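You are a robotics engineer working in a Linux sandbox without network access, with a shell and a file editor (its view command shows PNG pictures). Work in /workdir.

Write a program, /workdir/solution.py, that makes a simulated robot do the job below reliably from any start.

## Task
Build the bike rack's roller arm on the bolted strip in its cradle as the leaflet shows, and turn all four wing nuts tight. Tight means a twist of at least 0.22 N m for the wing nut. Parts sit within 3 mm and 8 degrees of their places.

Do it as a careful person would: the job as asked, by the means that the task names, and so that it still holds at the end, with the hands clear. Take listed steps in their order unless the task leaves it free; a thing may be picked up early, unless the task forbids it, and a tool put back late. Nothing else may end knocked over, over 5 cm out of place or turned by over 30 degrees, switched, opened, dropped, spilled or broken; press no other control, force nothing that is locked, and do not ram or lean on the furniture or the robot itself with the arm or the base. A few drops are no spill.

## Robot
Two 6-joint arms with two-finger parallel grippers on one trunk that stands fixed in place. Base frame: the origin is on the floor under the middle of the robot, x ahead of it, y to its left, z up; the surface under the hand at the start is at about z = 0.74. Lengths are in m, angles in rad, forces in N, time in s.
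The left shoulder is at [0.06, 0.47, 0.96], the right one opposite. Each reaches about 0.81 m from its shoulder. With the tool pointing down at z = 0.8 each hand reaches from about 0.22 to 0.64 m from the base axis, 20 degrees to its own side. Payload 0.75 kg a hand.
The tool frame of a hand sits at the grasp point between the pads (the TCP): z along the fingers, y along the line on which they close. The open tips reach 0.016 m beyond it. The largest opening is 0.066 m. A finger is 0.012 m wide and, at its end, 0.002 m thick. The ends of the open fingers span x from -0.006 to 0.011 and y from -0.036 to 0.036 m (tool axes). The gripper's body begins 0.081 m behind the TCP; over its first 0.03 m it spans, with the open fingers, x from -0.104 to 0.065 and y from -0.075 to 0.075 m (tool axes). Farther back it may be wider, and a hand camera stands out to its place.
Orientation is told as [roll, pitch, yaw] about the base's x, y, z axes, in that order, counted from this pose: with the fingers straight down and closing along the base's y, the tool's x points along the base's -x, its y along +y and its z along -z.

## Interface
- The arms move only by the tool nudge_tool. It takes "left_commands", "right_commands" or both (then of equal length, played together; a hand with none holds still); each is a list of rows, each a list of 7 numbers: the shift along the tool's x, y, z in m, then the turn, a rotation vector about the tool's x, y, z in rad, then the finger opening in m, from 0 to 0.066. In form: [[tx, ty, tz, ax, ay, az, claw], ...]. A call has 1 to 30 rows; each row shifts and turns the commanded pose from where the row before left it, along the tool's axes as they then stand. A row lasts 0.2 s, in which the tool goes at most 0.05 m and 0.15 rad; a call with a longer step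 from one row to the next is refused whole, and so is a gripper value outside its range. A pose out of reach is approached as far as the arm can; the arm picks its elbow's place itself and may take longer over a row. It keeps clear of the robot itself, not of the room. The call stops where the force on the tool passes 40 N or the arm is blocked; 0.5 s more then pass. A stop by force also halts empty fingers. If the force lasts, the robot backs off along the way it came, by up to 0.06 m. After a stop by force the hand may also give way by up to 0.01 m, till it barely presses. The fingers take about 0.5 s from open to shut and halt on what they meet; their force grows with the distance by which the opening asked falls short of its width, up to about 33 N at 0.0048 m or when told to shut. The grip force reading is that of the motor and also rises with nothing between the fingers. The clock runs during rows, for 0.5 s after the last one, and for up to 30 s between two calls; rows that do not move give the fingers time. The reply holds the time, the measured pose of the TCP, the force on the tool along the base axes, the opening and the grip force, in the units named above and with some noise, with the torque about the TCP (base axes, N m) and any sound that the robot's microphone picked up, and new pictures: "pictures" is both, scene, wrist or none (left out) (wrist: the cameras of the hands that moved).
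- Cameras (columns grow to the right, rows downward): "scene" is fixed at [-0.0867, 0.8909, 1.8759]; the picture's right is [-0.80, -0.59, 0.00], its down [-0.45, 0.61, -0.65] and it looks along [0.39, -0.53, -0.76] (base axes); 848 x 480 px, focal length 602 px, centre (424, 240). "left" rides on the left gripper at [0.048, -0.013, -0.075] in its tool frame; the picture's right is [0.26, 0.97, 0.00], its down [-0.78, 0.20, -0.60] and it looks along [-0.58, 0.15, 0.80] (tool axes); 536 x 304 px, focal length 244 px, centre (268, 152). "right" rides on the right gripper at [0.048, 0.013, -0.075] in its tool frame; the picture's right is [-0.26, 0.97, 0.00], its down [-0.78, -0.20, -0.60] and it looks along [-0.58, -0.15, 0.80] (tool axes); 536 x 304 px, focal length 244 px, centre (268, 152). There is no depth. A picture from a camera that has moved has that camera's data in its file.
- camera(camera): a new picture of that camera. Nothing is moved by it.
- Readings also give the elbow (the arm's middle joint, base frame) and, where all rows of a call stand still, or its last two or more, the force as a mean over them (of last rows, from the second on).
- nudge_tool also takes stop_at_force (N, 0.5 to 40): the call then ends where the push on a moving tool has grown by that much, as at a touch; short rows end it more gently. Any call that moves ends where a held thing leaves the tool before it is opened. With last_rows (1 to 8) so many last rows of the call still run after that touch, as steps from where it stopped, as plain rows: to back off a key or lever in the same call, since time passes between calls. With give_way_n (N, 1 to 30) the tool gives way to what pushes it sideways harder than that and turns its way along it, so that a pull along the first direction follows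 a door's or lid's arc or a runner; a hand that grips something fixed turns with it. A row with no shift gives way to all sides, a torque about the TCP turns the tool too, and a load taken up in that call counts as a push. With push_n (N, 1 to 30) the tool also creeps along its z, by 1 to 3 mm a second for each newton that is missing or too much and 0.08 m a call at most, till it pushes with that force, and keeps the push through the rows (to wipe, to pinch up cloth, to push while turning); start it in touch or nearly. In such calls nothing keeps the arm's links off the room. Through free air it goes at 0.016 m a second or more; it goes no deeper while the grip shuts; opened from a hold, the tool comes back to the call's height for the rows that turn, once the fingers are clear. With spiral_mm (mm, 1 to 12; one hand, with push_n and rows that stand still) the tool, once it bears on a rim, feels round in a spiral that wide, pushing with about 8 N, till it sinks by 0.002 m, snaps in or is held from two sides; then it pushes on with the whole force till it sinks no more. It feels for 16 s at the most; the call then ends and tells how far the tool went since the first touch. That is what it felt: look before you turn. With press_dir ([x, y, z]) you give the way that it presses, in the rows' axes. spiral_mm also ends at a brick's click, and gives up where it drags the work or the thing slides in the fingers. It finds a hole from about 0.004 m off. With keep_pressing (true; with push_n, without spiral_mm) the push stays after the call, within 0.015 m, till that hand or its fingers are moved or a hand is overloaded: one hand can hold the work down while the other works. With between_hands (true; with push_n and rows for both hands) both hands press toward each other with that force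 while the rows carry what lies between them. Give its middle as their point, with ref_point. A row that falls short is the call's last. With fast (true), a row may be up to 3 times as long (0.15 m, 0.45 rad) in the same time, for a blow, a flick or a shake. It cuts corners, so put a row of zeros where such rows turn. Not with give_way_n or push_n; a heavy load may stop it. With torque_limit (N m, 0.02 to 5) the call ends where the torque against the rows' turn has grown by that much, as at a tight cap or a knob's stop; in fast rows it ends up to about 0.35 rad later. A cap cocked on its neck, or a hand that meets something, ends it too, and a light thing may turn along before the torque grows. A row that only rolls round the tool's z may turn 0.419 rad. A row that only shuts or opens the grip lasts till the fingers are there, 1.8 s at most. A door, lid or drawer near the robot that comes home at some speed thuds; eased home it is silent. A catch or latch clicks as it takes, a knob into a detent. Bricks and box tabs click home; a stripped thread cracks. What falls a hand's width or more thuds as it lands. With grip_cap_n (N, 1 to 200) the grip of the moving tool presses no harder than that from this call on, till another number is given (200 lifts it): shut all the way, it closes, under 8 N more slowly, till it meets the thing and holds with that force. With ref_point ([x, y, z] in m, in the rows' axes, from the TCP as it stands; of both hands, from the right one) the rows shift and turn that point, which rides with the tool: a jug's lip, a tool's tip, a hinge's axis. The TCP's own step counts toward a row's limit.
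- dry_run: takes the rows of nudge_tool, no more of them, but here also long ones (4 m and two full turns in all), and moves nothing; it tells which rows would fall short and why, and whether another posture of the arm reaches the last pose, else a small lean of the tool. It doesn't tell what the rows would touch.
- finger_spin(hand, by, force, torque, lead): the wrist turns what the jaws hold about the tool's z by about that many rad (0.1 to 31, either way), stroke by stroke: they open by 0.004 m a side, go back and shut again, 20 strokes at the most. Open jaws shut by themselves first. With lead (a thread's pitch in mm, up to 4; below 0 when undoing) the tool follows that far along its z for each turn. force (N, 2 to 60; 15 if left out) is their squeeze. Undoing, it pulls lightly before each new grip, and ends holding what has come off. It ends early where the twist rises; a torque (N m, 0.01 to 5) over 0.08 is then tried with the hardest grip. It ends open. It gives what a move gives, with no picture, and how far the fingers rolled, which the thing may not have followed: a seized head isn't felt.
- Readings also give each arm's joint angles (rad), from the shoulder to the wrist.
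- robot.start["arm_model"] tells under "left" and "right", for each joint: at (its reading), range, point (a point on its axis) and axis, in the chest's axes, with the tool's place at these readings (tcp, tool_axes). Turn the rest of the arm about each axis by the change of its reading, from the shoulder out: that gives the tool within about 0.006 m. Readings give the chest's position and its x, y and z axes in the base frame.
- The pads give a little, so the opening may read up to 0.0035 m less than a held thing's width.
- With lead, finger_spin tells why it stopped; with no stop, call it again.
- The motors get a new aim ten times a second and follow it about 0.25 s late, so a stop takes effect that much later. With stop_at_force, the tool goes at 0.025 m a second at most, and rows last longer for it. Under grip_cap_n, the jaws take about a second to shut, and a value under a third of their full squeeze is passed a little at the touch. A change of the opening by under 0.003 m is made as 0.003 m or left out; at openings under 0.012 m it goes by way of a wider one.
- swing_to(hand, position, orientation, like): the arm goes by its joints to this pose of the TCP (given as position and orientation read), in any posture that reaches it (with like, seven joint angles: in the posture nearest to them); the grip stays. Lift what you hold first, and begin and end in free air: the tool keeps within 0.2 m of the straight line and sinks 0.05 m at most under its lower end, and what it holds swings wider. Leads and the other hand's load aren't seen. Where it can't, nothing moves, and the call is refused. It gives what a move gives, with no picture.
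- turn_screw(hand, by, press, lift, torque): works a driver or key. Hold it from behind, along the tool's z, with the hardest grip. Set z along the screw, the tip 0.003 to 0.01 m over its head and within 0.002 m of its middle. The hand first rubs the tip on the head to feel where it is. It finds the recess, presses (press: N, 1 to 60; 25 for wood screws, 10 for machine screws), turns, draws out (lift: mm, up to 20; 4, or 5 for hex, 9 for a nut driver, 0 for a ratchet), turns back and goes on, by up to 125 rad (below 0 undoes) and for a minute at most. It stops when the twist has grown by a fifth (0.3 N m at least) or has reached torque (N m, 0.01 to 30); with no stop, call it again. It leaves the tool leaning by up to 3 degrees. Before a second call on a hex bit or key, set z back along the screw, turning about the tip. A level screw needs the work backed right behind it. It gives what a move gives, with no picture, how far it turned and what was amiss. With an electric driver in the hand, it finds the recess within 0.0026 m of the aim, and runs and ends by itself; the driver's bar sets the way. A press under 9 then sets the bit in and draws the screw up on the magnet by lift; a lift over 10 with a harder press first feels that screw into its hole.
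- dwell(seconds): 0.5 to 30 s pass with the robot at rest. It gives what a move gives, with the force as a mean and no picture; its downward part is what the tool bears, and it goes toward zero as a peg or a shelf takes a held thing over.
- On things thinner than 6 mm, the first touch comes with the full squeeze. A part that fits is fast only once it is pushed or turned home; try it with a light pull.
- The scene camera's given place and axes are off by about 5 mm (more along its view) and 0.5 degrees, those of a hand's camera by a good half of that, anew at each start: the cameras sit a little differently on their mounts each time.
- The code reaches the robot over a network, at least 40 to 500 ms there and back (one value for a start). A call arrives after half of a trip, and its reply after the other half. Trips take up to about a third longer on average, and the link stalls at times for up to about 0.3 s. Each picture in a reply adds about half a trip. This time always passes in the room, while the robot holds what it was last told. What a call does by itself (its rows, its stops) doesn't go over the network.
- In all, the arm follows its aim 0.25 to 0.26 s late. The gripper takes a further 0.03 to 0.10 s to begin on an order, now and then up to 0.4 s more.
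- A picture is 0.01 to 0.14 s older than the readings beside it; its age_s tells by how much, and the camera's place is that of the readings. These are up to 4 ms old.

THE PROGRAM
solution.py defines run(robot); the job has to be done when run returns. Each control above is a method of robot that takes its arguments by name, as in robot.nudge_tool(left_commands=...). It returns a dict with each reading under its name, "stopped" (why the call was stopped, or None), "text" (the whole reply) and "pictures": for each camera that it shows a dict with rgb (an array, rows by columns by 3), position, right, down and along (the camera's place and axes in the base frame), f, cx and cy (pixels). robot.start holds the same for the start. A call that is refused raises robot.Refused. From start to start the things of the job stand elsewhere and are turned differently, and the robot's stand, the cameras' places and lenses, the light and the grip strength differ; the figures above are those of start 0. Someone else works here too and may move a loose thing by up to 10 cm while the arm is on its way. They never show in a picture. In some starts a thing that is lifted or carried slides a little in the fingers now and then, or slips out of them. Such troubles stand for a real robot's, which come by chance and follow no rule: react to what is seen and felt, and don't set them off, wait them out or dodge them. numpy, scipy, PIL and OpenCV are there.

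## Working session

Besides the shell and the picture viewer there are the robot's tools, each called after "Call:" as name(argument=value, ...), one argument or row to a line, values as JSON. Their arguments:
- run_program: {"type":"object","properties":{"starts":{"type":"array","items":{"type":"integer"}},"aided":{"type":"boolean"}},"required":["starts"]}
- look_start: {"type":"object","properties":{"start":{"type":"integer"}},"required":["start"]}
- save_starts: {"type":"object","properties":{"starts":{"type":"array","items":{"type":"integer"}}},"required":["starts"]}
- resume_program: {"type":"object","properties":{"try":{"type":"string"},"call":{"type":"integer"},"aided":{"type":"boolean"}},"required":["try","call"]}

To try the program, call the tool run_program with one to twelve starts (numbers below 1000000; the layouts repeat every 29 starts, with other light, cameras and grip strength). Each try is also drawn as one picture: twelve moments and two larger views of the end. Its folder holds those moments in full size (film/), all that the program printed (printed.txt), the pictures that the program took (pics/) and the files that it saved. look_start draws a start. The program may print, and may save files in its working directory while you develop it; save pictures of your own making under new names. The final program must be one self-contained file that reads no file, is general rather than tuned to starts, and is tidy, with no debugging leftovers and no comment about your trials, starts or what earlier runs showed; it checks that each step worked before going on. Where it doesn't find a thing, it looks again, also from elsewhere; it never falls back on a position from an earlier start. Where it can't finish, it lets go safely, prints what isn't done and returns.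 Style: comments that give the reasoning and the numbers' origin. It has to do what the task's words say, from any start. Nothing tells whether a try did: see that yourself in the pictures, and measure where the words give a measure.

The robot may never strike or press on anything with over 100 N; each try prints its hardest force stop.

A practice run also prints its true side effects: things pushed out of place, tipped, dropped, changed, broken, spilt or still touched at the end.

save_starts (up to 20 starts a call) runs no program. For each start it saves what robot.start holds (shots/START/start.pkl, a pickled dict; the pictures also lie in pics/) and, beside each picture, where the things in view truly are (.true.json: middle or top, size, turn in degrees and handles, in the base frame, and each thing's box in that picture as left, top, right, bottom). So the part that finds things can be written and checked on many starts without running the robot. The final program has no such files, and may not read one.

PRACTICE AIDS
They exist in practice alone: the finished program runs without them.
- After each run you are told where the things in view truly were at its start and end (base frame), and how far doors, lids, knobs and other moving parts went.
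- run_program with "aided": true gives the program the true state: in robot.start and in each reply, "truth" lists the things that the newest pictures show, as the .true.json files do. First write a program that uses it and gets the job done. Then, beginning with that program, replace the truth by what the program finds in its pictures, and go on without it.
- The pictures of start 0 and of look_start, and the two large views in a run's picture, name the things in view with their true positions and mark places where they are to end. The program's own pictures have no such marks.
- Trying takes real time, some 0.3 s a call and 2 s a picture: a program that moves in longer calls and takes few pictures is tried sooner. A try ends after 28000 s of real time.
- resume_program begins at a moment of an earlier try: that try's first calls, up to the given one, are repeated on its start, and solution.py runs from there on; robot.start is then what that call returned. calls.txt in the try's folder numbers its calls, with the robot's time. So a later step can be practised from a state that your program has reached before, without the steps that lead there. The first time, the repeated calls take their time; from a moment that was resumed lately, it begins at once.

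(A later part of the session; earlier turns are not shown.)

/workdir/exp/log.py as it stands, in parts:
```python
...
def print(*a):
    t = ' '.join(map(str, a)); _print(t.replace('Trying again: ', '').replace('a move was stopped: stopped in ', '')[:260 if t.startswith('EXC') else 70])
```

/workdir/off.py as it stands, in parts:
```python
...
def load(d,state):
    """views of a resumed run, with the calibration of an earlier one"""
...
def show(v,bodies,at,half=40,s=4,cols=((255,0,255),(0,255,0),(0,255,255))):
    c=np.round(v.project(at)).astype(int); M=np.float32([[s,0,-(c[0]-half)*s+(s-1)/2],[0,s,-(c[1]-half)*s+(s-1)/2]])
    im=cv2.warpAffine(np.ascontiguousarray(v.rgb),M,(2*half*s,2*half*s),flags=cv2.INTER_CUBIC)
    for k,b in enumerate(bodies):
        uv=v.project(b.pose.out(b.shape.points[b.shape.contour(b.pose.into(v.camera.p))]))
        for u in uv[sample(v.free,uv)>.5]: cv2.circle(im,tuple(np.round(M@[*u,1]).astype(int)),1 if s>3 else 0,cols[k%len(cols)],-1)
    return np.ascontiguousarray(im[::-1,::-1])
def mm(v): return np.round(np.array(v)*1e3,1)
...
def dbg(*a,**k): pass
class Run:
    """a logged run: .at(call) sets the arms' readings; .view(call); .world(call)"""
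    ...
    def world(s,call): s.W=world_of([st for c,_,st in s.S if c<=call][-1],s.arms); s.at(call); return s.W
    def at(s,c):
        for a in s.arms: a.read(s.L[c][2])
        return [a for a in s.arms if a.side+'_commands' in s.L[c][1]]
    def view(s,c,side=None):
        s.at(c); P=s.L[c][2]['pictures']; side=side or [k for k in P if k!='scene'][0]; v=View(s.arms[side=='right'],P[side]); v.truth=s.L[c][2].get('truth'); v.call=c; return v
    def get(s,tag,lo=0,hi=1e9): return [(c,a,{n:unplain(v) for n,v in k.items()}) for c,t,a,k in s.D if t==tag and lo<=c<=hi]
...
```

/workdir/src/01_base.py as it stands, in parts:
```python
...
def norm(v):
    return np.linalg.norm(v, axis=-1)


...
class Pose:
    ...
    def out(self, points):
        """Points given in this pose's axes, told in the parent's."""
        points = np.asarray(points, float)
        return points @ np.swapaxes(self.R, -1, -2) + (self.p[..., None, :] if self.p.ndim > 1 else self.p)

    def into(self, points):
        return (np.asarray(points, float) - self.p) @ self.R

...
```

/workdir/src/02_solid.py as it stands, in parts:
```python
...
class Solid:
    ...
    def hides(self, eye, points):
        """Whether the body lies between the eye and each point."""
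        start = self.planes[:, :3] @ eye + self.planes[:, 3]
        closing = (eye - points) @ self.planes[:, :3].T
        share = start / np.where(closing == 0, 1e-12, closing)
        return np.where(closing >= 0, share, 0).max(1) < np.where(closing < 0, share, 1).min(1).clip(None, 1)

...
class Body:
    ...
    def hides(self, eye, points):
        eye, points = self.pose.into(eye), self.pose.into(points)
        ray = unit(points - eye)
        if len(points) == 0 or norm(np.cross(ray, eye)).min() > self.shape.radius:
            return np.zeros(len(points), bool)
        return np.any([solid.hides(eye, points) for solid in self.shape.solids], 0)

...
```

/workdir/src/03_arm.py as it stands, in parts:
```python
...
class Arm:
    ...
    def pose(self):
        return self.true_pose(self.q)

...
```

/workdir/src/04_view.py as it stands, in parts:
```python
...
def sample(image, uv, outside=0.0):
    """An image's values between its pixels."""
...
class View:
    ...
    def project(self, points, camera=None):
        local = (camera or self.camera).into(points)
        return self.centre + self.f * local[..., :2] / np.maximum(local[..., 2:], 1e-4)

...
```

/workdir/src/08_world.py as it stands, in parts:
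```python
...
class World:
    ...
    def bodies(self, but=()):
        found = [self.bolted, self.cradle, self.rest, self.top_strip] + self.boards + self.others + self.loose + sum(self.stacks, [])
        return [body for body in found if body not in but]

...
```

```bash
cd /workdir; ls runs/033_start32 runs/033_start32/film | head -40; python3 d.py 033_start32 move,trouble,recognise 480 | cut -c1-200; python3 d.py 033_start37 move,trouble,recognise 580 | cut -c1-200
```

```text
runs/033_start32:
calls.txt
dbg.pkl
film
film.png
log.pkl
pics
printed.txt
solution.py

runs/033_start32/film:
00_0s.png
01_53s.png
02_120s.png
03_226s.png
04_345s.png
05_529s.png
06_808s.png
07_1004s.png
08_1246s.png
09_1541s.png
10_1902s.png
11_2276s.png
483 trouble DROP wing nut [21.  -7.8] at 484
504 move wing nut 0 left cost=1.36 at=[0.407 0.443 0.757]t90 stop=None tool=[0.402 0.432 0.769]t127
510 recognise wing nut scores=0.43 0.38 shares=0.43 0.41 now=[-1.2 -5.5 -0.3][2 0 -7] [3.7 -2.7 0.4][-2 -0 1]
510 move wing nut 0 left cost=1.27 at=[0.406 0.437 0.757]t90 stop=None tool=[0.399 0.426 0.767]t127
514 recognise wing nut scores=0.50 0.37 shares=0.50 0.40 now=[1.9 -0.1 -0.3][3 3 1] [4.4 3.9 0.4][1 -5 3]
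535 trouble the wing nut has slipped out of the left hand
556 move wing nut 0 right cost=4.85 at=[0.353 -0.437 0.748]t90 stop=[0.361 -0.170 0.748]t90 tool=[0.344 -0.446 0.756]t180
562 recognise wing nut scores=0.61 0.59 shares=0.63 0.63 now=[0.8 -0.2 -0.1][1 2 1] [0.9 -0.2 -0.2][1 1 1]
582 recognise wing nut scores=0.59 0.58 shares=0.65 0.66 now=[-0.7 2.2 -0.1][2 -2 -6] [-1.3 2.9 -2.0][3 -6 -7]
582 move wing nut 0 right cost=4.38 at=[0.359 -0.167 0.748]t90 stop=[0.360 0.030 0.753]t26 tool=[0.360 -0.176 0.757]t172
586 recognise wing nut scores=0.68 0.65 shares=0.68 0.68 now=[-0.3 -1.4 -0.0][-1 -2 1] [-0.1 -0.9 1.7][2 -1 0]
606 recognise wing nut scores=0.44 0.41 shares=0.64 0.64 now=[-0.4 -1.6 0.4][1 1 -5] [-0.5 -2.0 0.6][1 1 -6]
606 move wing nut 0 left cost=0.00 at=[0.360 0.024 0.751]t0 stop=None tool=[0.361 0.025 0.765]t180
612 recognise wing nut scores=0.43 0.36 shares=0.61 0.41 now=[0.5 -1.2 0.1][-1 -0 -1] [-1.4 -1.7 4.0][-47 11 154]
637 move wing nut 3 left cost=5.03 at=[0.627 0.266 0.747]t90 stop=[0.360 0.180 0.753]t117 tool=[0.635 0.278 0.760]t152
643 recognise wing nut scores=0.60 0.57 shares=0.61 0.61 now=[-0.6 -1.4 0.2][-1 3 0] [-0.7 -1.5 -0.0][-1 3 -0]
666 recognise wing nut scores=0.28 0.69 shares=0.30 0.72 now=[1.9 -2.0 0.1][0 -4 -6] [-2.9 -3.3 -4.8][33 -44 -1]
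666 move wing nut 3 left cost=4.89 at=[0.356 0.178 0.748]t90 stop=[0.361 -0.070 0.753]t34 tool=[0.355 0.186 0.757]t177
670 recognise wing nut scores=0.64 0.61 shares=0.64 0.64 now=[-0.0 -0.2 -0.0][0 3 0] [-0.0 -0.3 0.2][0 4 1]
691 recognise wing nut scores=0.10 0.29 shares=0.21 0.36 now=[-0.2 3.9 -1.1][5 5 -10] [6.7 -13.4 -0.9][97 34 81]
705 move wing nut 3 right cost=0.00 at=[0.362 -0.049 0.751]t0 stop=None tool=[0.361 -0.049 0.762]t180
709 recognise wing nut scores=0.59 0.56 shares=0.73 0.72 now=[-0.2 0.6 0.3][-1 -0 0] [-0.2 0.6 0.2][-1 -0 0]
722 trouble DROP wing nut [-10.3  26.3] at 723
737 move wing nut 3 right cost=-2.86 at=[0.511 -0.182 0.880]t0 stop=None tool=[0.508 -0.182 0.897]t180
741 recognise wing nut scores=0.46 0.43 shares=0.66 0.66 now=[-1.1 -1.7 0.0][-0 0 -1] [-1.1 -1.7 0.1][-1 0 -1]
764 move wing nut 1 right cost=5.19 at=[0.652 -0.366 0.748]t90 stop=[0.361 -0.170 0.749]t82 tool=[0.637 -0.374 0.765]t170
771 recognise wing nut scores=0.72 0.69 shares=0.72 0.72 now=[-0.2 0.5 0.1][1 -1 1] [-0.2 0.5 0.1][1 -1 1]
794 recognise wing nut scores=0.64 0.70 shares=0.64 0.73 now=[-1.6 -1.8 -0.1][6 -2 4] [-1.8 -2.7 -3.1][17 -8 5]
794 move wing nut 1 right cost=4.01 at=[0.359 -0.173 0.748]t90 stop=[0.410 0.031 0.753]t26 tool=[0.366 -0.180 0.759]t170
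798 recognise wing nut scores=0.73 0.74 shares=0.73 0.77 now=[0.5 -0.4 -0.0][-1 -2 1] [0.4 -0.5 -0.5][0 -3 1]
819 recognise wing nut scores=0.41 0.38 shares=0.61 0.61 now=[1.2 0.1 0.6][1 0 -1] [0.4 -0.1 0.9][1 0 -4]
819 move wing nut 1 left cost=0.18 at=[0.408 0.029 0.751]t0 stop=None tool=[0.406 0.028 0.762]t157
825 recognise wing nut scores=0.44 0.41 shares=0.54 0.55 now=[-0.4 -0.5 0.3][1 -0 -2] [-1.3 -0.9 1.3][1 -1 -2]
838 trouble DROP wing nut [26.3  7.4] at 839
585 trouble DROP wing nut [ 10.5 -31. ] at 586
596 move wing nut 0 right cost=1.92 at=[0.523 -0.506 0.758]t81 stop=[0.360 0.034 0.753]t14 tool=[0.512 -0.508 0.767]t154
602 recognise wing nut scores=0.78 0.74 shares=0.81 0.80 now=[-6.5 -0.2 -0.1][-0 -4 -4] [-6.4 0.6 -1.6][-3 -5 -4]
602 move wing nut 0 right cost=2.27 at=[0.517 -0.506 0.757]t90 stop=[0.360 0.034 0.753]t26 tool=[0.506 -0.508 0.765]t158
605 recognise wing nut scores=0.75 0.75 shares=0.79 0.81 now=[0.1 0.6 0.4][0 2 -1] [-0.0 0.7 0.4][-3 5 0]
629 recognise wing nut scores=0.39 0.36 shares=0.57 0.59 now=[-3.6 -1.5 -1.2][1 -0 -0] [-1.3 -0.4 -2.6][-1 -1 -5]
629 move wing nut 0 left cost=0.10 at=[0.353 0.031 0.751]t0 stop=None tool=[0.356 0.032 0.762]t180
635 recognise wing nut scores=0.39 0.28 shares=0.54 0.50 now=[0.8 3.2 0.2][-1 1 -2] [1.7 4.4 -3.6][-2 -1 -3]
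658 move wing nut 3 left cost=3.53 at=[0.355 0.272 0.757]t90 stop=[0.361 -0.016 0.753]t26 tool=[0.349 0.263 0.765]t168
663 recognise wing nut scores=0.20 0.13 shares=0.25 0.24 now=[-2.7 -3.4 -0.1][2 1 1] [-3.6 5.5 -8.0][-15 -54 -55]
675 move wing nut 3 left cost=3.19 at=[0.355 0.271 0.758]t97 stop=[0.361 -0.066 0.753]t26 tool=[0.350 0.262 0.765]t154
679 recognise wing nut scores=0.45 0.32 shares=0.46 0.37 now=[-1.3 -0.9 -0.3][-2 -2 10] [2.5 -2.4 -5.9][32 10 19]
679 move wing nut 3 left cost=3.62 at=[0.354 0.270 0.757]t90 stop=[0.361 -0.066 0.753]t26 tool=[0.351 0.261 0.766]t155
683 recognise wing nut scores=0.66 0.21 shares=0.67 0.32 now=[-0.6 0.1 -0.4][1 -1 6] [4.9 -3.3 -7.4][50 31 26]
693 trouble the fingers closed to 0.0293 m on a wing nut
694 move wing nut 3 right cost=4.62 at=[0.356 -0.530 0.747]t109 stop=[0.362 -0.166 0.747]t101 tool=[0.356 -0.549 0.756]t170
700 recognise wing nut scores=0.50 0.47 shares=0.50 0.50 now=[0.4 -1.5 -0.3][3 -4 1] [-0.2 -1.4 -2.6][5 -7 2]
721 recognise wing nut scores=0.59 0.61 shares=0.59 0.64 now=[-3.1 1.3 -0.2][-6 -6 1] [-3.1 0.9 -1.4][-7 -10 1]
721 move wing nut 3 right cost=4.13 at=[0.358 -0.164 0.747]t90 stop=[0.413 -0.315 0.753]t26 tool=[0.360 -0.174 0.759]t170
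725 recognise wing nut scores=0.74 0.71 shares=0.74 0.74 now=[0.1 0.1 -0.1][0 0 1] [0.1 -0.1 -1.2][-0 1 1]
747 recognise wing nut scores=0.37 0.23 shares=0.57 0.37 now=[-0.9 2.3 -0.3][-1 -2 1] [7.9 -7.7 -0.3][-9 84 78]
747 move wing nut 3 right cost=0.00 at=[0.412 -0.310 0.751]t0 stop=None tool=[0.415 -0.314 0.762]t180
752 recognise wing nut scores=0.45 0.40 shares=0.50 0.49 now=[0.4 0.6 0.1][0 -0 -3] [0.4 0.5 -0.1][-1 -1 178]
765 trouble DROP wing nut [ 11.  -36.6] at 766
780 move wing nut 3 right cost=4.85 at=[0.538 -0.374 0.751]t0 stop=[0.362 -0.166 0.751]t0 tool=[0.540 -0.393 0.760]t150
784 recognise wing nut scores=0.15 0.07 shares=0.30 0.28 now=[-1.5 6.1 0.1][3 1 -7] [3.4 8.9 5.4][26 63 119]
797 move wing nut 3 right cost=4.79 at=[0.543 -0.368 0.757]t52 stop=[0.362 -0.166 0.759]t83 tool=[0.538 -0.375 0.779]t149
803 recognise wing nut scores=0.16 0.13 shares=0.31 0.32 now=[-3.1 -1.6 -0.2][-3 -1 5] [-3.6 -1.1 0.2][1 -2 7]
816 move wing nut 3 right cost=4.60 at=[0.536 -0.371 0.762]t22 stop=[0.362 -0.166 0.752]t12 tool=[0.545 -0.377 0.779]t160
820 recognise wing nut scores=0.16 0.14 shares=0.36 0.37 now=[-1.3 3.3 0.1][5 2 3] [-1.5 4.6 -0.3][-2 -2 -3]
832 move wing nut 3 right cost=4.52 at=[0.542 -0.367 0.757]t44 stop=[0.362 -0.166 0.753]t16 tool=[0.533 -0.379 0.776]t170
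836 recognise wing nut scores=0.33 0.32 shares=0.33 0.35 now=[-4.8 -0.6 0.2][2 -5 1] [-6.0 -8.0 -1.7][29 -13 -161]
836 move wing nut 3 right cost=4.70 at=[0.537 -0.368 0.757]t39 stop=[0.362 -0.166 0.753]t27 tool=[0.530 -0.377 0.776]t160
842 recognise wing nut scores=0.11 0.16 shares=0.31 0.39 now=[2.4 3.9 0.2][1 -2 8] [0.1 -2.3 -1.9][27 -2 -138]
854 move wing nut 3 right cost=4.79 at=[0.543 -0.368 0.757]t50 stop=[0.362 -0.166 0.759]t81 tool=[0.533 -0.379 0.775]t149
858 recognise wing nut scores=0.15 0.13 shares=0.35 0.36 now=[-3.6 2.7 0.1][-2 0 -2] [-3.6 2.6 0.3][-3 1 -2]
871 move wing nut 3 right cost=4.52 at=[0.542 -0.367 0.757]t45 stop=[0.362 -0.166 0.753]t16 tool=[0.532 -0.379 0.776]t170
875 recognise wing nut scores=0.23 0.38 shares=0.43 0.41 now=[-2.4 2.7 0.2][-2 5 7] [-7.3 -7.8 -1.3][16 10 -145]
875 move wing nut 3 right cost=4.70 at=[0.534 -0.375 0.756]t57 stop=[0.363 -0.316 0.752]t8 tool=[0.534 -0.369 0.778]t160
881 recognise wing nut scores=0.19 0.11 shares=0.32 0.27 now=[4.2 1.6 0.2][-0 -1 6] [6.4 8.9 -1.7][2 -0 129]
894 move wing nut 3 right cost=4.60 at=[0.539 -0.375 0.757]t47 stop=[0.362 -0.166 0.753]t24 tool=[0.530 -0.375 0.775]t160
898 recognise wing nut scores=0.41 0.40 shares=0.41 0.44 now=[-3.2 -0.5 -0.0][4 4 -15] [-2.8 0.3 -0.3][6 12 -16]
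898 move wing nut 3 right cost=4.70 at=[0.536 -0.376 0.759]t51 stop=[0.362 -0.166 0.753]t16 tool=[0.530 -0.376 0.777]t160
901 recognise wing nut scores=0.46 0.45 shares=0.46 0.51 now=[0.3 0.0 -0.0][3 0 0] [1.4 6.5 -2.1][-48 9 -5]
909 trouble the fingers closed to 0.0144 m on a wing nut
910 move wing nut 3 left cost=5.65 at=[0.353 0.270 0.757]t90 stop=[0.359 0.184 0.755]t81 tool=[0.366 0.263 0.775]t170
916 recognise wing nut scores=0.49 0.27 shares=0.55 0.35 now=[0.5 -0.5 -0.1][-1 -6 3] [2.6 -2.1 -3.2][2 4 -20]
933 trouble the wing nut has slipped out of the left hand
947 move wing nut 3 left cost=1.22 at=[0.351 0.158 0.751]t0 stop=[0.361 -0.016 0.751]t0 tool=[0.347 0.158 0.762]t172
952 recognise wing nut scores=0.58 0.53 shares=0.66 0.65 now=[0.2 1.8 0.0][1 -0 3] [-0.1 1.8 -1.6][0 -0 3]
973 recognise wing nut scores=0.46 0.34 shares=0.64 0.49 now=[0.6 0.9 0.0][-0 -1 -0] [3.7 1.5 1.2][0 57 16]
973 move wing nut 3 right cost=0.00 at=[0.361 -0.014 0.751]t0 stop=None tool=[0.361 -0.009 0.762]t180
979 recognise wing nut scores=0.56 0.33 shares=0.65 0.41 now=[0.5 -2.0 -0.2][0 2 1] [-1.3 -2.8 -0.4][-53 -16 163]
1016 move wing nut 1 right cost=5.86 at=[0.536 -0.376 0.759]t54 stop=[0.362 -0.166 0.753]t14 tool=[0.531 -0.377 0.777]t150
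1022 recognise wing nut scores=0.37 0.44 shares=0.41 0.51 now=[-2.6 1.0 -0.0][3 -1 -3] [-1.2 7.3 -2.3][-21 9 -5]
1022 move wing nut 1 right cost=5.93 at=[0.535 -0.369 0.757]t32 stop=[0.362 -0.166 0.751]t1 tool=[0.534 -0.387 0.760]t160
1026 recognise wing nut scores=0.47 0.44 shares=0.47 0.49 now=[-0.7 -1.8 0.2][-0 7 2] [-0.7 -1.3 -0.4][-8 9 2]
1050 recognise wing nut scores=0.00 0.59 shares=0.16 0.67 now=[7.0 2.1 -0.0][-1 -1 -7] [13.0 -0.0 -6.3][127 -4 -124]
1050 move wing nut 1 right cost=4.56 at=[0.380 -0.164 0.748]t90 stop=[0.413 -0.315 0.753]t14 tool=[0.369 -0.164 0.757]t157
1055 recognise wing nut scores=0.72 0.67 shares=0.72 0.70 now=[0.1 0.2 -0.1][1 0 -1] [0.3 0.2 -1.6][4 0 -1]
1079 recognise wing nut scores=0.38 0.34 shares=0.58 0.57 now=[-0.0 -0.7 -0.1][-2 -1 -0] [-0.3 -2.6 -0.8][1 3 176]
1079 move wing nut 1 right cost=1.43 at=[0.414 -0.314 0.751]t0 stop=None tool=[0.414 -0.315 0.762]t165
1086 recognise wing nut scores=0.52 0.27 shares=0.69 0.36 now=[0.0 -0.6 0.0][1 -0 -3] [-0.2 -0.2 -0.3][-3 1 96]
1099 trouble DROP wing nut [ -3.8 -17.7] at 1100
1267 move wing nut 1 right cost=-2.82 at=[0.519 -0.080 0.880]t0 stop=None tool=[0.518 -0.081 0.895]t157
1271 recognise wing nut scores=0.36 0.34 shares=0.56 0.57 now=[0.2 -0.5 -0.1][0 0 -1] [0.8 0.2 -1.2][0 1 -0]
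1396 move wing nut 1 right cost=-2.82 at=[0.519 -0.080 0.880]t0 stop=None tool=[0.519 -0.080 0.895]t157
1400 recognise wing nut scores=0.35 0.23 shares=0.55 0.46 now=[-0.4 -1.3 -0.1][-0 1 4] [-2.0 -2.6 2.1][3 10 12]
1519 move wing nut 1 right cost=-2.82 at=[0.519 -0.080 0.880]t0 stop=None tool=[0.518 -0.081 0.895]t157
1523 recognise wing nut scores=0.37 0.11 shares=0.57 0.32 now=[-0.0 -0.3 0.0][-0 0 0] [3.4 0.9 7.1][24 33 -1]
```

```bash
cd /workdir; python3 d.py 033_start33 move,trouble,recognise 1040 | cut -c1-170; echo; python3 d.py 033_start36 move,trouble,recognise 915 | cut -c1-170; echo;  python3 d.py 033_start39 move,trouble,recognise 900 | cut -c1-170; cat t89.py t91.py | head -60
```

```text
1044 move wing nut 2 left cost=4.52 at=[0.270 0.577 0.754]t45 stop=[0.404 0.232 0.753]t15 tool=[0.277 0.585 0.774]t170
1050 recognise wing nut scores=0.00 -0.02 shares=0.10 0.21 now=[3.9 -2.5 0.0][1 1 -3] [13.7 -1.8 -2.9][3 -4 42]
1179 move wing nut 2 left cost=4.52 at=[0.275 0.584 0.754]t43 stop=[0.404 0.232 0.753]t14 tool=[0.282 0.593 0.773]t170
1183 recognise wing nut scores=0.00 -0.01 shares=0.10 0.22 now=[2.2 -2.0 -0.0][0 1 1] [9.0 -3.1 -2.0][3 -6 43]

915 trouble DROP wing nut [  6.4 -22.1] at 916
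935 move wing nut 1 right cost=8.00 at=[0.360 -0.157 0.754]t43 stop=[0.361 -0.071 0.751]t2 tool=[0.361 -0.143 0.774]t180
941 recognise wing nut scores=0.40 0.52 shares=0.51 0.66 now=[0.2 1.7 0.0][1 -2 4] [0.4 4.0 -1.8][-40 3 3]
941 move wing nut 1 right cost=1.36 at=[0.361 -0.153 0.751]t0 stop=None tool=[0.357 -0.153 0.765]t142
945 recognise wing nut scores=0.47 0.44 shares=0.63 0.63 now=[-0.2 -0.5 0.2][-0 -0 -0] [-0.3 -0.5 0.2][-0 -0 -1]
1263 move wing nut 2 right cost=3.88 at=[0.217 -0.434 0.747]t134 stop=[0.360 -0.071 0.753]t34 tool=[0.230 -0.435 0.754]t136
1269 recognise wing nut scores=0.00 0.03 shares=0.00 0.06 now=[0.1 -0.2 -0.0][-0 -0 -0] [7.9 3.9 0.1][-40 -17 -74]
1393 move wing nut 2 left cost=1.72 at=[0.439 0.095 0.768]t90 stop=[0.313 0.130 0.752]t65 tool=[0.419 0.097 0.777]t150
1400 recognise wing nut scores=0.07 -0.02 shares=0.23 0.19 now=[7.7 3.9 0.1][-0 1 -5] [2.0 -14.7 1.2][44 41 136]

900 move wing nut 1 left cost=0.31 at=[0.365 -0.045 0.752]t9 stop=None tool=[0.360 -0.042 0.768]t154
906 recognise wing nut scores=0.41 0.39 shares=0.50 0.53 now=[0.6 0.5 -0.3][5 -0 2] [1.0 0.5 -0.8][6 -13 -175]
918 trouble DROP wing nut [-33.6  -3. ] at 919
932 move wing nut 1 left cost=1.04 at=[0.421 0.024 0.752]t9 stop=None tool=[0.420 0.023 0.764]t149
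936 recognise wing nut scores=0.44 0.43 shares=0.56 0.58 now=[0.5 -0.3 -0.2][-2 4 -6] [0.8 -0.1 -0.7][-4 6 -6]
965 move wing nut 2 right cost=6.93 at=[0.368 -0.066 0.748]t90 stop=[0.422 -0.221 0.753]t26 tool=[0.370 -0.075 0.759]t170
971 recognise wing nut scores=0.00 -0.03 shares=0.00 0.00 now=[-0.0 -0.0 0.0][-0 0 -0] [0.2 0.0 -0.6][-2 0 -0]
983 move wing nut 2 right cost=10.71 at=[0.502 -0.042 0.767]t138 stop=[0.468 -0.062 0.767]t138 tool=[0.491 -0.042 0.791]t123
987 recognise wing nut scores=0.16 0.15 shares=0.36 0.38 now=[3.9 -2.2 0.7][-2 2 -3] [-2.8 -2.8 3.2][-2 2 -2]
1061 move wing nut 2 left cost=7.50 at=[0.569 0.292 0.751]t141 stop=[0.362 0.178 0.753]t119 tool=[0.568 0.308 0.774]t158
1067 recognise wing nut scores=0.24 0.40 shares=0.30 0.43 now=[-0.9 0.1 -0.0][1 1 1] [-3.9 4.2 2.4][103 36 28]
1067 move wing nut 2 left cost=13.59 at=[0.565 0.296 0.754]t51 stop=[0.605 0.296 0.754]t51 tool=[0.565 0.302 0.788]t146
1073 recognise wing nut scores=0.26 0.36 shares=0.37 0.43 now=[4.8 -1.9 0.1][-1 -1 2] [3.0 -3.0 3.9][3 -6 -3]
1073 move wing nut 2 left cost=4.12 at=[0.568 0.293 0.758]t48 stop=[0.416 0.029 0.751]t0 tool=[0.565 0.306 0.772]t133
1080 recognise wing nut scores=0.12 0.19 shares=0.32 0.31 now=[-1.8 -2.4 0.1][-0 2 5] [-0.1 -3.4 -3.8][-2 -2 12]
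1091 move wing nut 2 left cost=3.73 at=[0.568 0.288 0.753]t40 stop=[0.416 0.029 0.751]t0 tool=[0.573 0.299 0.770]t141
1097 recognise wing nut scores=0.38 0.40 shares=0.42 0.46 now=[0.3 -0.8 -0.0][-1 3 1] [1.0 4.8 -2.4][-121 -29 -32]
1097 move wing nut 2 left cost=13.73 at=[0.569 0.293 0.751]t150 stop=[0.609 0.293 0.751]t150 tool=[0.569 0.299 0.778]t146
1103 recognise wing nut scores=0.35 0.36 shares=0.41 0.40 now=[1.5 -0.7 -0.1][-0 2 -10] [-1.3 -8.0 2.9][12 -176 -10]
1103 move wing nut 2 left cost=7.10 at=[0.568 0.285 0.753]t24 stop=[0.362 0.178 0.753]t41 tool=[0.572 0.300 0.773]t144
1107 recognise wing nut scores=0.41 0.32 shares=0.47 0.36 now=[-3.0 0.8 -0.2][0 -2 -4] [-1.2 -1.7 -2.6][7 -1 6]
1117 trouble the fingers closed to 0.0000 m on a wing nut
1118 move wing nut 2 left cost=8.77 at=[0.564 0.286 0.753]t26 stop=[0.362 0.178 0.753]t42 tool=[0.569 0.307 0.771]t144
1124 recognise wing nut scores=0.04 0.05 shares=0.15 0.18 now=[-5.8 2.2 0.1][-0 -2 0] [-1.8 0.1 -0.1][8 8 11]
1134 move wing nut 2 left cost=4.87 at=[0.575 0.278 0.751]t0 stop=[0.362 0.178 0.751]t0 tool=[0.582 0.298 0.760]t160
1138 recognise wing nut scores=0.68 0.63 shares=0.68 0.66 now=[-0.7 -1.8 -0.1][-2 2 -3] [-0.8 -1.9 -1.5][-0 -0 178]
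1159 recognise wing nut scores=0.65 0.62 shares=0.65 0.65 now=[0.8 -2.5 -0.0][-2 2 2] [0.7 -2.6 -0.7][-5 -6 -178]
1159 move wing nut 2 left cost=0.76 at=[0.363 0.177 0.751]t0 stop=None tool=[0.359 0.177 0.761]t142
1165 recognise wing nut scores=0.37 0.05 shares=0.57 0.15 now=[1.9 2.3 0.3][-0 0 2] [-1.1 -2.7 1.2][-9 58 -168]
1178 trouble DROP wing nut [-6.2 22.9] at 1179
1194 move wing nut 2 left cost=-2.07 at=[0.522 -0.015 0.880]t0 stop=None tool=[0.522 -0.015 0.894]t142
1200 recognise wing nut scores=0.35 0.26 shares=0.55 0.49 now=[1.0 0.2 -0.4][-1 -1 -1] [-1.1 1.5 1.7][-0 -1 2]
1267 move wing nut 2 left cost=0.49 at=[0.267 0.536 0.751]t0 stop=None tool=[0.272 0.542 0.762]t142
1272 recognise wing nut scores=0.00 -0.03 shares=0.00 0.00 now=[0.2 0.2 -0.0][0 -0 -0] [-14.8 -0.4 -2.7][31 108 -115]
1281 move wing nut 2 left cost=0.63 at=[0.362 0.480 0.758]t78 stop=None tool=[0.370 0.476 0.768]t139
1285 recognise wing nut scores=0.00 -0.03 shares=0.10 0.06 now=[-4.4 -5.2 0.3][-0 4 -8] [1.1 0.9 -2.5][22 -13 23]
from off import *
import sys
# run, drop call, kind, bolt
def case(run,c0,kind,idx,n=6):
    R=Run(run); W=R.world(c0); mv=R.get('move',0,c0)[-1][2]['at']
    W.loose.remove(min([p for p in W.loose if p.kind is kind],key=lambda p:norm(p.pose.p-mv.p)))
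    calls=[i for i in range(c0,c0+80) if R.L[i][2].get('pictures')][:n]
    V=[R.view(i) for i in calls]; F=NutFitter(W); old=list(W.loose)
    F.find(kind,V,W.bolt(idx).p,(.15,.15)); new=[p for p in W.loose if p not in old]
    T=min([t for v in V for t in v.truth if KINDS.get(t['name']) is kind and norm((t['centre']-W.bolt(idx).p)[:2])>.012] or [dict(centre=[0,0,0],tilt=0)],key=lambda t:norm((t['centre']-W.bolt(idx).p)[:2]))
    print(run,c0,kind.name,'true',T['centre'],T['tilt'],'found',[(p.pose.p.round(3),round(np.degrees(np.arccos(abs(p.pose.z[2])))),round(p.score,2)) for p in new],end=' ')
    for p in new:
        m=Planner(W,kind,idx).plan([p]); print('plan %.1f'%m.cost,'drag %s'%mm(m.stop.p-p.pose.p) if m.width==0 else 'stop' if m.stop else '',end='')
    print(flush=True); return R,W,V,new
F_missing=lambda W,kind:NutFitter(W).missing(kind)
C=[('032_start1',662,WASHER,0),('032_start2',83,WASHER,0),('032_start20',84,WASHER,0),('032_start20',160,WASHER,3),('032_start20',234,SHORT,2),('032_start20',418,PULLEY,2),('032_start5',149,WASHER,3),('032_start27',335,WASHER,0),('032_start1',258,ROLLER,3),('032_start1',381,PULLEY,2),('032_start1',84,WASHER,0),('032_start5',83,WASHER,0)]
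if __name__=='__main__':
    for k in map(int,sys.argv[1:]): print(k,end=' '); case(*C[k])
from t89 import *
ims=[]
for k,at,raised in ((1,(.474,.416,.76),0),(6,(.531,-.349,.782),1),(7,(.405,.327,.85),1),(9,(.525,-.022,.758),0)):
    R,W,V,new=case(*C[k]); at=np.array(at); kind=C[k][2]
    for p in new: W.loose.remove(p)
    S=Search(W,V,raised); sp=S.spots(kind,W.bolt(C[k][3]).p,(.15,.15)); print(' spots',sp.round(3).tolist()[:5],'floor',W.floor(sp[:5]) if len(sp) else '')
    for s in sp[:3]:
        p=S.part_at(kind,s,W.loose); print('   ',len(S.nearest(s)),p and (p.pose.p,p.pose.z,p.score),[round(q.gap(s[None],1)[0],3) for q in W.loose if q.gap(s[None],1)[0]<.01])
    row=[]
    for v in V[:6]:
        rgb=v.rgb; v.rgb=np.dstack([np.uint8(255*(S.evidence(v,kind)*S.open[v]*.8+.2*S.open[v]))]*3); row.append(show(v,[],at,half=45,s=2)); v.rgb=rgb
    ims.append(np.hstack(row))
cv2.imwrite('pics/v.png',np.vstack(ims)[...,::-1])
```

```bash
cd /workdir; sed -n 1,60p src/05_bench.py; cat src/06_fit.py
```

```text
# ---------------------------------------------------------------- the bench and the calibration

# Sizes as measured in pictures. Heights count from a table at 0.74; its true height goes into the
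# calibration. Each fixture has its own axes, y along the strips.
TABLE, BOARD_TOP, STRIP_TOP, BOLT_TOP = 0.74, 0.749, 0.783, 0.88
STRIP = np.array([0.0381, 0.5334, 0.015])
BOLT_Y = np.array([0.2415, 0.0, -0.07, -0.2415])
CRADLE, SPARE, LEFT_BOARD, RIGHT_BOARD = range(4)          # SPARE: the top strip on its rest


def block(fixture, kind, x, y, size_x, size_y, foot, top):
    return fixture, kind, np.array([x, y, (foot + top) / 2]), np.array([size_x, size_y, top - foot]) / 2


BLOCKS = ([block(CRADLE, "strip", 0, 0, *STRIP[:2], 0.768, STRIP_TOP),
           block(CRADLE, "plate", 0, 0, 0.075, 0.58, TABLE, 0.76),
           block(SPARE, "strip", 0, 0, *STRIP[:2], 0.761, 0.776),
           block(SPARE, "stop", 0, 0, 0.05, 0.3, TABLE, 0.746),
           block(LEFT_BOARD, "plate", 0, 0, 0.28, 0.125, TABLE, BOARD_TOP),
           block(RIGHT_BOARD, "plate", 0, 0, 0.28, 0.125, TABLE, BOARD_TOP)]
          + [block(CRADLE, "stop", 0, y, 0.05, 0.016, 0.76, 0.78) for y in (-0.276, 0.276)]
          + [block(CRADLE, "stop", x, y, 0.014, 0.05, 0.76, 0.78) for x in (-0.027, 0.027) for y in (-0.165, 0.165)]
          + [block(SPARE, "stop", 0, y, 0.044, 0.02, 0.746, 0.761) for y in (-0.135, 0.135)]
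          + [block(CRADLE, "bolt", 0, y, 0.008, 0.008, STRIP_TOP, BOLT_TOP) for y in BOLT_Y])
PLAY_SIZE = np.array([0.002, 0.002, 0.002, 0.0006, 0.0006, 0.0008])


def rim(half, spacing):
    """Points round a box's top, with the level normal that points outward."""
    points, normals = [], []
    for k in (0, 1):
        count = max(2, int(2 * half[1 - k] / spacing))
        for side in (-1, 1):
            normal = side * np.eye(3)[k]
            along = ((np.arange(count) + 0.5) / count * 2 - 1)[:, None] * np.eye(3)[1 - k]
            points.append((normal + along + UP) * half)
            normals.append(np.tile(normal, (count, 1)))
    return np.vstack(points), np.vstack(normals)


def find_edges(view, image, points, normals, alongs, reach, fingers=False):
    """Seeks, within `reach` pixels across each model edge, where the image falls fastest on the way out.
    Gives the pixels found, the picture's normals there, and the steps relative to the bright side (0: not seen)."""
    uv = view.project(points)
    tangent = unit(view.project(points + 1e-4 * alongs) - uv)
    across = tangent[:, ::-1] * [1, -1]
    across *= np.sign(dot(view.project(points + 1e-4 * normals) - uv, across))[:, None]
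    offsets = np.arange(-reach - 1, reach + 1.01, 0.5)
    line = uv[:, None] + across[:, None] * offsets[:, None]
    profile = sum(sample(image, line + k * tangent[:, None]) for k in (-1, 0, 1))
    fall = (profile[:, :-4] - profile[:, 4:]) / (np.abs(profile).max(1, keepdims=True) + 3)
    best = fall.argmax(1)
    inner = np.clip(best, 1, fall.shape[1] - 2)
    a, b, c = (fall[np.arange(len(fall)), inner + k] for k in (-1, 0, 1))
    offset = offsets[inner + 2] + 0.25 * np.clip((a - c) / (a - 2 * b + c - 1e-9), -1, 1)
    seen = (best == inner) & (fingers | (sample(view.free, line).min(1) > 0.99))
    return uv + across * offset[:, None], across, b * seen



# ---------------------------------------------------------------- fitting a shape to edges in pictures

def slide(size, ways=np.eye(3)[:2]):
    """Ways in which a pose is unsure: each row a turn vector and a shift of one standard deviation."""
    return np.c_[np.zeros((len(ways), 3)), size * np.array(ways)]


def twist(size, ways=(UP,)):
    return np.c_[size * np.array(ways), np.zeros((len(ways), 3))]


def moved(pose, change):
    return pose.turned(change[:3]).shifted(change[3:])


class Trace:
    """The edges that some pictures show across a body's contour, up to `reach` pixels to either side."""

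    STEP = 0.5

    def __init__(self, body, views, reach, others=(), most=160):
        shape, pose = body.shape, body.pose
        self.offsets = np.arange(-reach, reach + 0.01, self.STEP)
        slopes, profiles, holes = [np.zeros((0, 6))], [np.zeros((0, len(self.offsets), 2))], [np.zeros(0, bool)]
        for view in views:
            eye = view.camera.p
            shown = shape.contour(pose.into(eye))
            points = pose.out(shape.points[shown])
            keep = sample(view.free, view.project(points)) > 0.99
            for other in others:
                keep[keep] = ~other.hides(eye, points[keep] + 0.002 * unit(eye - points[keep]))
            shown = shown[keep]
            shown = shown[np.linspace(0, len(shown) - 1, min(most, len(shown))).astype(int)]
            points = pose.out(shape.points[shown])
            uv, local = view.project(points), view.camera.into(points)
            tangent = unit(view.project(points + 1e-4 * shape.along[shown] @ pose.R.T) - uv)
            across = tangent[:, ::-1] * [1, -1]
            line = uv[:, None] + across[:, None] * np.arange(-reach - 1, reach + 1.01, self.STEP)[:, None]
            colour = sum(sample(view.smooth, line + k * tangent[:, None]) for k in (-1.2, 0, 1.2)) / 3
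            change, mean = colour[:, 4:] - colour[:, :-4], (colour[:, 4:] + colour[:, :-4]) / 2 + 10
            # Shading changes only the brightness, so a change of hue counts for more.
            hue = change - dot(change, unit(mean))[..., None] * unit(mean)
            size = np.sqrt(dot(change, change) + 8 * dot(hue, hue)) * (sample(view.free, line)[:, 2:-2] > 0.5)
            profiles.append(np.dstack([size, size / norm(mean)]))
            slope = (np.c_[across, -dot(across, local[:, :2]) / local[:, 2]] * view.f / local[:, 2:]) @ view.camera.R.T
            slopes.append(np.c_[np.cross(points - pose.p, slope), slope])
            holes.append(shape.hole[shown])
        self.slope, self.hole, g = np.vstack(slopes), np.concatenate(holes), np.vstack(profiles)
        a, b, c, contrast = g[:, :-2, 0], g[:, 1:-1, 0], g[:, 2:, 0], g[:, 1:-1, 1]
        strength = np.where((b > a) & (b >= c), ramp(contrast, 0.025, 0.1) * (0.6 + 0.4 * ramp(contrast, 0.1, 0.5)), 0)
        place = self.offsets[1:-1] + self.STEP / 2 * np.clip((a - c) / (a - 2 * b + c - 1e-9), -1, 1)
        best = np.argsort(-strength, 1)[:, :2 + int(reach / 2)]
        self.place, self.strength = np.take_along_axis(place, best, 1), np.take_along_axis(strength, best, 1)

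    def match(self, offsets, sigma):
        return self.strength * np.exp(-0.5 * ((self.place - offsets[..., None]) / sigma) ** 2)

    def scores(self, changes, sigma):
        """For many changes of pose: by how much the contour meets edges more than it would by chance."""
        table = self.match(self.offsets[:, None], sigma).max(-1).T
        table = np.pad(table - table.mean(1, keepdims=True), ((0, 0), (1, 1)))
        cell = np.clip(np.round((changes @ self.slope.T - self.offsets[0]) / self.STEP) + 1, 0, table.shape[1] - 1)
        return table[np.arange(len(table)), cell.astype(int)].sum(-1)


class Fit:
    """A body's pose fitted to pictures. `unsure` holds the ways in which the first guess may be off
    (see slide and twist); `share` tells how much of the contour in view lies on edges."""

    def __init__(self, body, views, unsure, others=(), tries=1500, stages=3):
        unsure = np.vstack(unsure)
        self.shape, amounts = body.shape, np.zeros(len(unsure))
        self.pose, self.share, self.count, self.doubt = body.pose, 0.0, 0, unsure.T @ unsure
        distance = min(norm(view.camera.p - body.pose.p) for view in views)
        size = norm(unsure[:, 3:]).max() + min(body.shape.radius, 0.04) * norm(unsure[:, :3]).max()
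        reach = int(np.clip(2.2 * size * views[0].f / distance, 4, 22))
        for stage in range(stages):
            trace = Trace(Body(self.shape, self.pose), views, reach, others)
            self.count = len(trace.slope)
            if self.count < 8:
                return
            slope, step, sigma = trace.slope @ unsure.T, np.zeros(len(unsure)), max(1.0, reach / 8)
            if stage == 0:
                guesses = np.random.default_rng(0).normal(size=(tries, len(unsure))) * 1.2
                guesses[0] = 0
                score = trace.scores(guesses @ unsure, 1.3 * sigma) - 0.005 * self.count * dot(guesses, guesses)
                steps = guesses[np.argsort(-score)[:4]]
            else:
                steps = step[None]
            # Mean shift: each point is drawn to the edges near it. Neighbouring points err alike,
            # so against the first guess each counts as good to 1.5 pixels only.
            for width in (1.3 * sigma, sigma, sigma, 0.8 * sigma, 0.8 * sigma):
                match = trace.match(steps @ slope.T, width)
                weight = match.max(-1) / 1.5 ** 2
                target = (match ** 2 * trace.place).sum(-1) / ((match ** 2).sum(-1) + 1e-30)
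                matrix = np.einsum("hn,ni,nj->hij", weight, slope, slope) + np.eye(len(unsure))
                steps = np.linalg.solve(matrix, ((weight * target) @ slope - amounts)[..., None])[..., 0]
            met = trace.match(steps @ slope.T, max(0.9, 0.6 * sigma)).max(-1)
            best = (met.mean(-1) - 0.005 * dot(steps + amounts, steps + amounts)).argmax()
            amounts += steps[best]
            self.pose, self.share = moved(self.pose, steps[best] @ unsure), met[best].mean()
            self.doubt = unsure.T @ np.linalg.inv(matrix[best]) @ unsure
            reach = max(4, reach // 2)
        self.off = norm(amounts)
```

```bash
cd /workdir; cat > t96.py <<'E'
from off import *
import sys
def crops(name,lo,hi,local,n=10):
    R=Run(name); W=R.world(lo); at=W.cradle.pose.out(np.array(local)/1e3); out=[]
    for i in range(lo,hi):
        if R.L[i][2].get('pictures'):
            v=R.view(i); uv=v.project(at)
            if v.camera.into(at)[2]>0 and 5<uv[0]<531 and 5<uv[1]<299 and sample(v.free,uv[None])[0]>.5:
                hid=any(b.hides(v.camera.p,at[None])[0] for b in W.bodies() if b not in W.loose)
                if not hid: out.append((norm(v.camera.p-at),i,v))
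    print(name,len(out),[(i,round(d,2)) for d,i,v in out][:14])
    ims=[show(v,[],at,half=28,s=2) for d,i,v in out[:n]]
    return np.hstack(ims+[np.zeros((112,112,3),np.uint8)]*(n-len(ims)))
if __name__=='__main__':
    cv2.imwrite('pics/v.png',np.vstack([crops('033_start32',839,1000,(53.2,158,751)),crops('033_start32',839,1000,(89.6,-58,748)),crops('033_start33',821,1018,(52.6,-3.4,751)),crops('033_start37',766,900,(26,-305,751)),crops('033_start39',985,1140,(55,250,751))])[...,::-1])
E
python3 t96.py
```

```text
033_start32 5 [(873, np.float64(0.43)), (897, np.float64(0.26)), (938, np.float64(0.7)), (983, np.float64(0.55)), (986, np.float64(0.53))]
033_start32 7 [(846, np.float64(0.34)), (873, np.float64(0.62)), (913, np.float64(0.32)), (938, np.float64(0.51)), (944, np.float64(0.59)), (959, np.float64(0.29)), (969, np.float64(0.44))]
033_start33 8 [(858, np.float64(0.56)), (886, np.float64(0.38)), (898, np.float64(0.27)), (901, np.float64(0.27)), (921, np.float64(0.56)), (942, np.float64(0.33)), (969, np.float64(0.67)), (1015, np.float64(0.25))]
033_start37 36 [(771, np.float64(0.3)), (774, np.float64(0.25)), (780, np.float64(0.25)), (784, np.float64(0.14)), (788, np.float64(0.29)), (791, np.float64(0.25)), (794, np.float64(0.25)), (797, np.float64(0.25)), (803, np.float64(0.16)), (807, np.float64(0.29)), (810, np.float64(0.25)), (813, np.float64(0.25)), (816, np.float64(0.25)), (820, np.float64(0.16))]
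033_start39 18 [(1001, np.float64(0.5)), (1016, np.float64(0.35)), (1019, np.float64(0.38)), (1028, np.float64(0.31)), (1031, np.float64(0.25)), (1040, np.float64(0.25)), (1067, np.float64(0.15)), (1073, np.float64(0.17)), (1080, np.float64(0.15)), (1088, np.float64(0.24)), (1091, np.float64(0.27)), (1097, np.float64(0.15)), (1103, np.float64(0.16)), (1107, np.float64(0.16))]
```

View /workdir/pics/v.png

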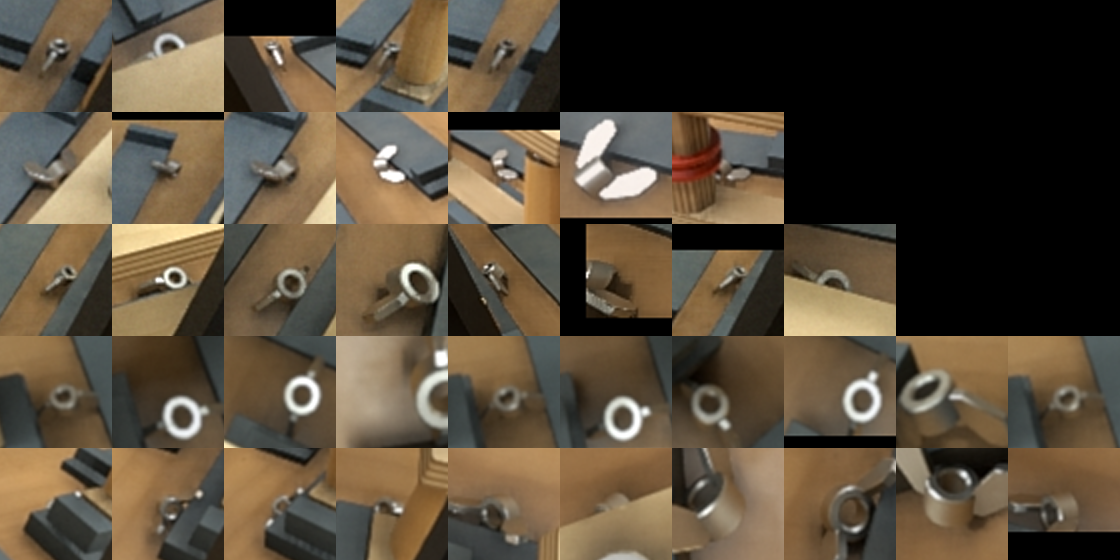

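```bash
cd /workdir; cat > t97.py <<'E'
# how dropped nuts come to lie: for each DROP/slip, the nut that was held and where it is a few calls later
from off import *
import sys,os
for d in sorted(glob.glob('runs/0[23]*')):
    if not os.path.exists(d+'/dbg.pkl'): continue
    D,S=pickle.load(open(d+'/dbg.pkl','rb'))
    ev=[(c,a[0]) for c,t,a,k in D if t=='trouble' and ('DROP wing' in a[0] or 'nut has slipped' in a[0] or 'held thing left' in a[0])]
    if not ev or not S: continue
    try: R=Run(d[5:])
    except Exception as e: continue
    for c,t in ev:
        tr=lambda i:[x for x in R.L[i][2].get('truth') or [] if x['name']=='wing nut']
        W=R.world(c); A=[a for a in R.at(c)]
        later=[x for i in range(c+3,min(c+12,len(R.L))) for x in tr(i)]
        before=[x for i in range(max(c-70,0),c-1) for x in tr(i)]
        new=[x for x in later if min([norm(np.array(x['centre'])-y['centre']) for y in before]+[1])>.004]
        if new: x=new[-1]; print(d[5:],c,t[:4],np.round(mm(W.cradle.pose.into(x['centre']))),'tilt',x['tilt'])
E
python3 t97.py 2>&1 | tail -70
```

```text
025_start6 575 a mo [-154.  158.  753.] tilt 45
026_start4 1212 the  [-143.  138.  751.] tilt 0
026_start7 471 the  [-58. 202. 753.] tilt 24
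026_start7 1189 the  [ -85. -142.  747.] tilt 117
026_start8 719 the  [-132.  473.  748.] tilt 90
026_start8 1190 the  [-90. -18. 747.] tilt 117
028_start3 79 the  [ -2. 383. 756.] tilt 117
028_start7 151 the  [ 129. -398.  760.] tilt 0
029_start10 155 a mo [-156. -195.  748.] tilt 90
029_start4 79 the  [ 43. 338. 760.] tilt 0
029_start7 244 a mo [ -98. -240.  748.] tilt 90
030_start12 1253 a mo [-150. -224.  751.] tilt 0
030_start12 1285 the  [ -71. -129.  751.] tilt 0
030_start13 1025 a mo [-109.  176.  751.] tilt 0
030_start14 972 a mo [ -72. -447.  757.] tilt 90
030_start14 1231 a mo [-154.  139.  748.] tilt 90
030_start14 1264 a mo [-168.  144.  748.] tilt 90
030_start14 1292 a mo [-174.  124.  751.] tilt 0
030_start16 982 a mo [-116. -244.  753.] tilt 19
031_start20 490 the  [-148.  406.  760.] tilt 0
031_start21 731 a mo [-102. -402.  760.] tilt 0
031_start21 758 the  [-152. -482.  748.] tilt 88
031_start22 479 a mo [-127.  371.  760.] tilt 0
031_start22 734 a mo [-151. -148.  747.] tilt 117
031_start23 967 a mo [-150.  402.  760.] tilt 0
031_start24 1013 a mo [-106. -235.  772.] tilt 57
031_start24 1067 a mo [-108.    6.  755.] tilt 9
031_start26 778 a mo [-116. -236.  754.] tilt 50
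031_start26 1298 the  [-140.  149.  748.] tilt 90
031_start27 493 a mo [  56. -404.  760.] tilt 0
031_start27 753 the  [   6. -213.  881.] tilt 0
033_start29 551 DROP [166. 152. 748.] tilt 90
033_start29 756 DROP [  -8. -262.  879.] tilt 0
033_start29 847 DROP [-14.  15. 880.] tilt 0
033_start29 1066 DROP [-127.  -32.  748.] tilt 90
033_start32 483 DROP [107. 234. 748.] tilt 90
033_start32 535 the  [ 53. 158. 751.] tilt 180
033_start32 722 DROP [ -12. -215.  879.] tilt 0
033_start32 838 DROP [ 90. -58. 748.] tilt 87
033_start33 493 the  [ 34. 361. 760.] tilt 0
033_start33 523 DROP [-10. 211. 880.] tilt 0
033_start33 678 DROP [ -34. -260.  771.] tilt 0
033_start33 820 DROP [ 53.  -3. 751.] tilt 159
033_start36 491 a mo [-121.  411.  756.] tilt 117
033_start36 568 DROP [140. 278. 751.] tilt 0
033_start36 673 DROP [ -14. -378.  757.] tilt 90
033_start36 801 a mo [-110. -242.  762.] tilt 58
033_start36 915 DROP [  7. -22. 880.] tilt 0
033_start37 585 DROP [ 12. 205. 879.] tilt 0
033_start37 765 DROP [   9. -313.  754.] tilt 167
033_start37 933 the  [-168.  222.  751.] tilt 0
033_start37 1099 DROP [ -3. -20. 880.] tilt 0
033_start39 610 DROP [ 41. 254. 753.] tilt 56
033_start39 811 DROP [  10. -234.  879.] tilt 0
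033_start39 918 DROP [-112.  -10.  751.] tilt 0
033_start39 1178 DROP [ -9. -49. 880.] tilt 0
```

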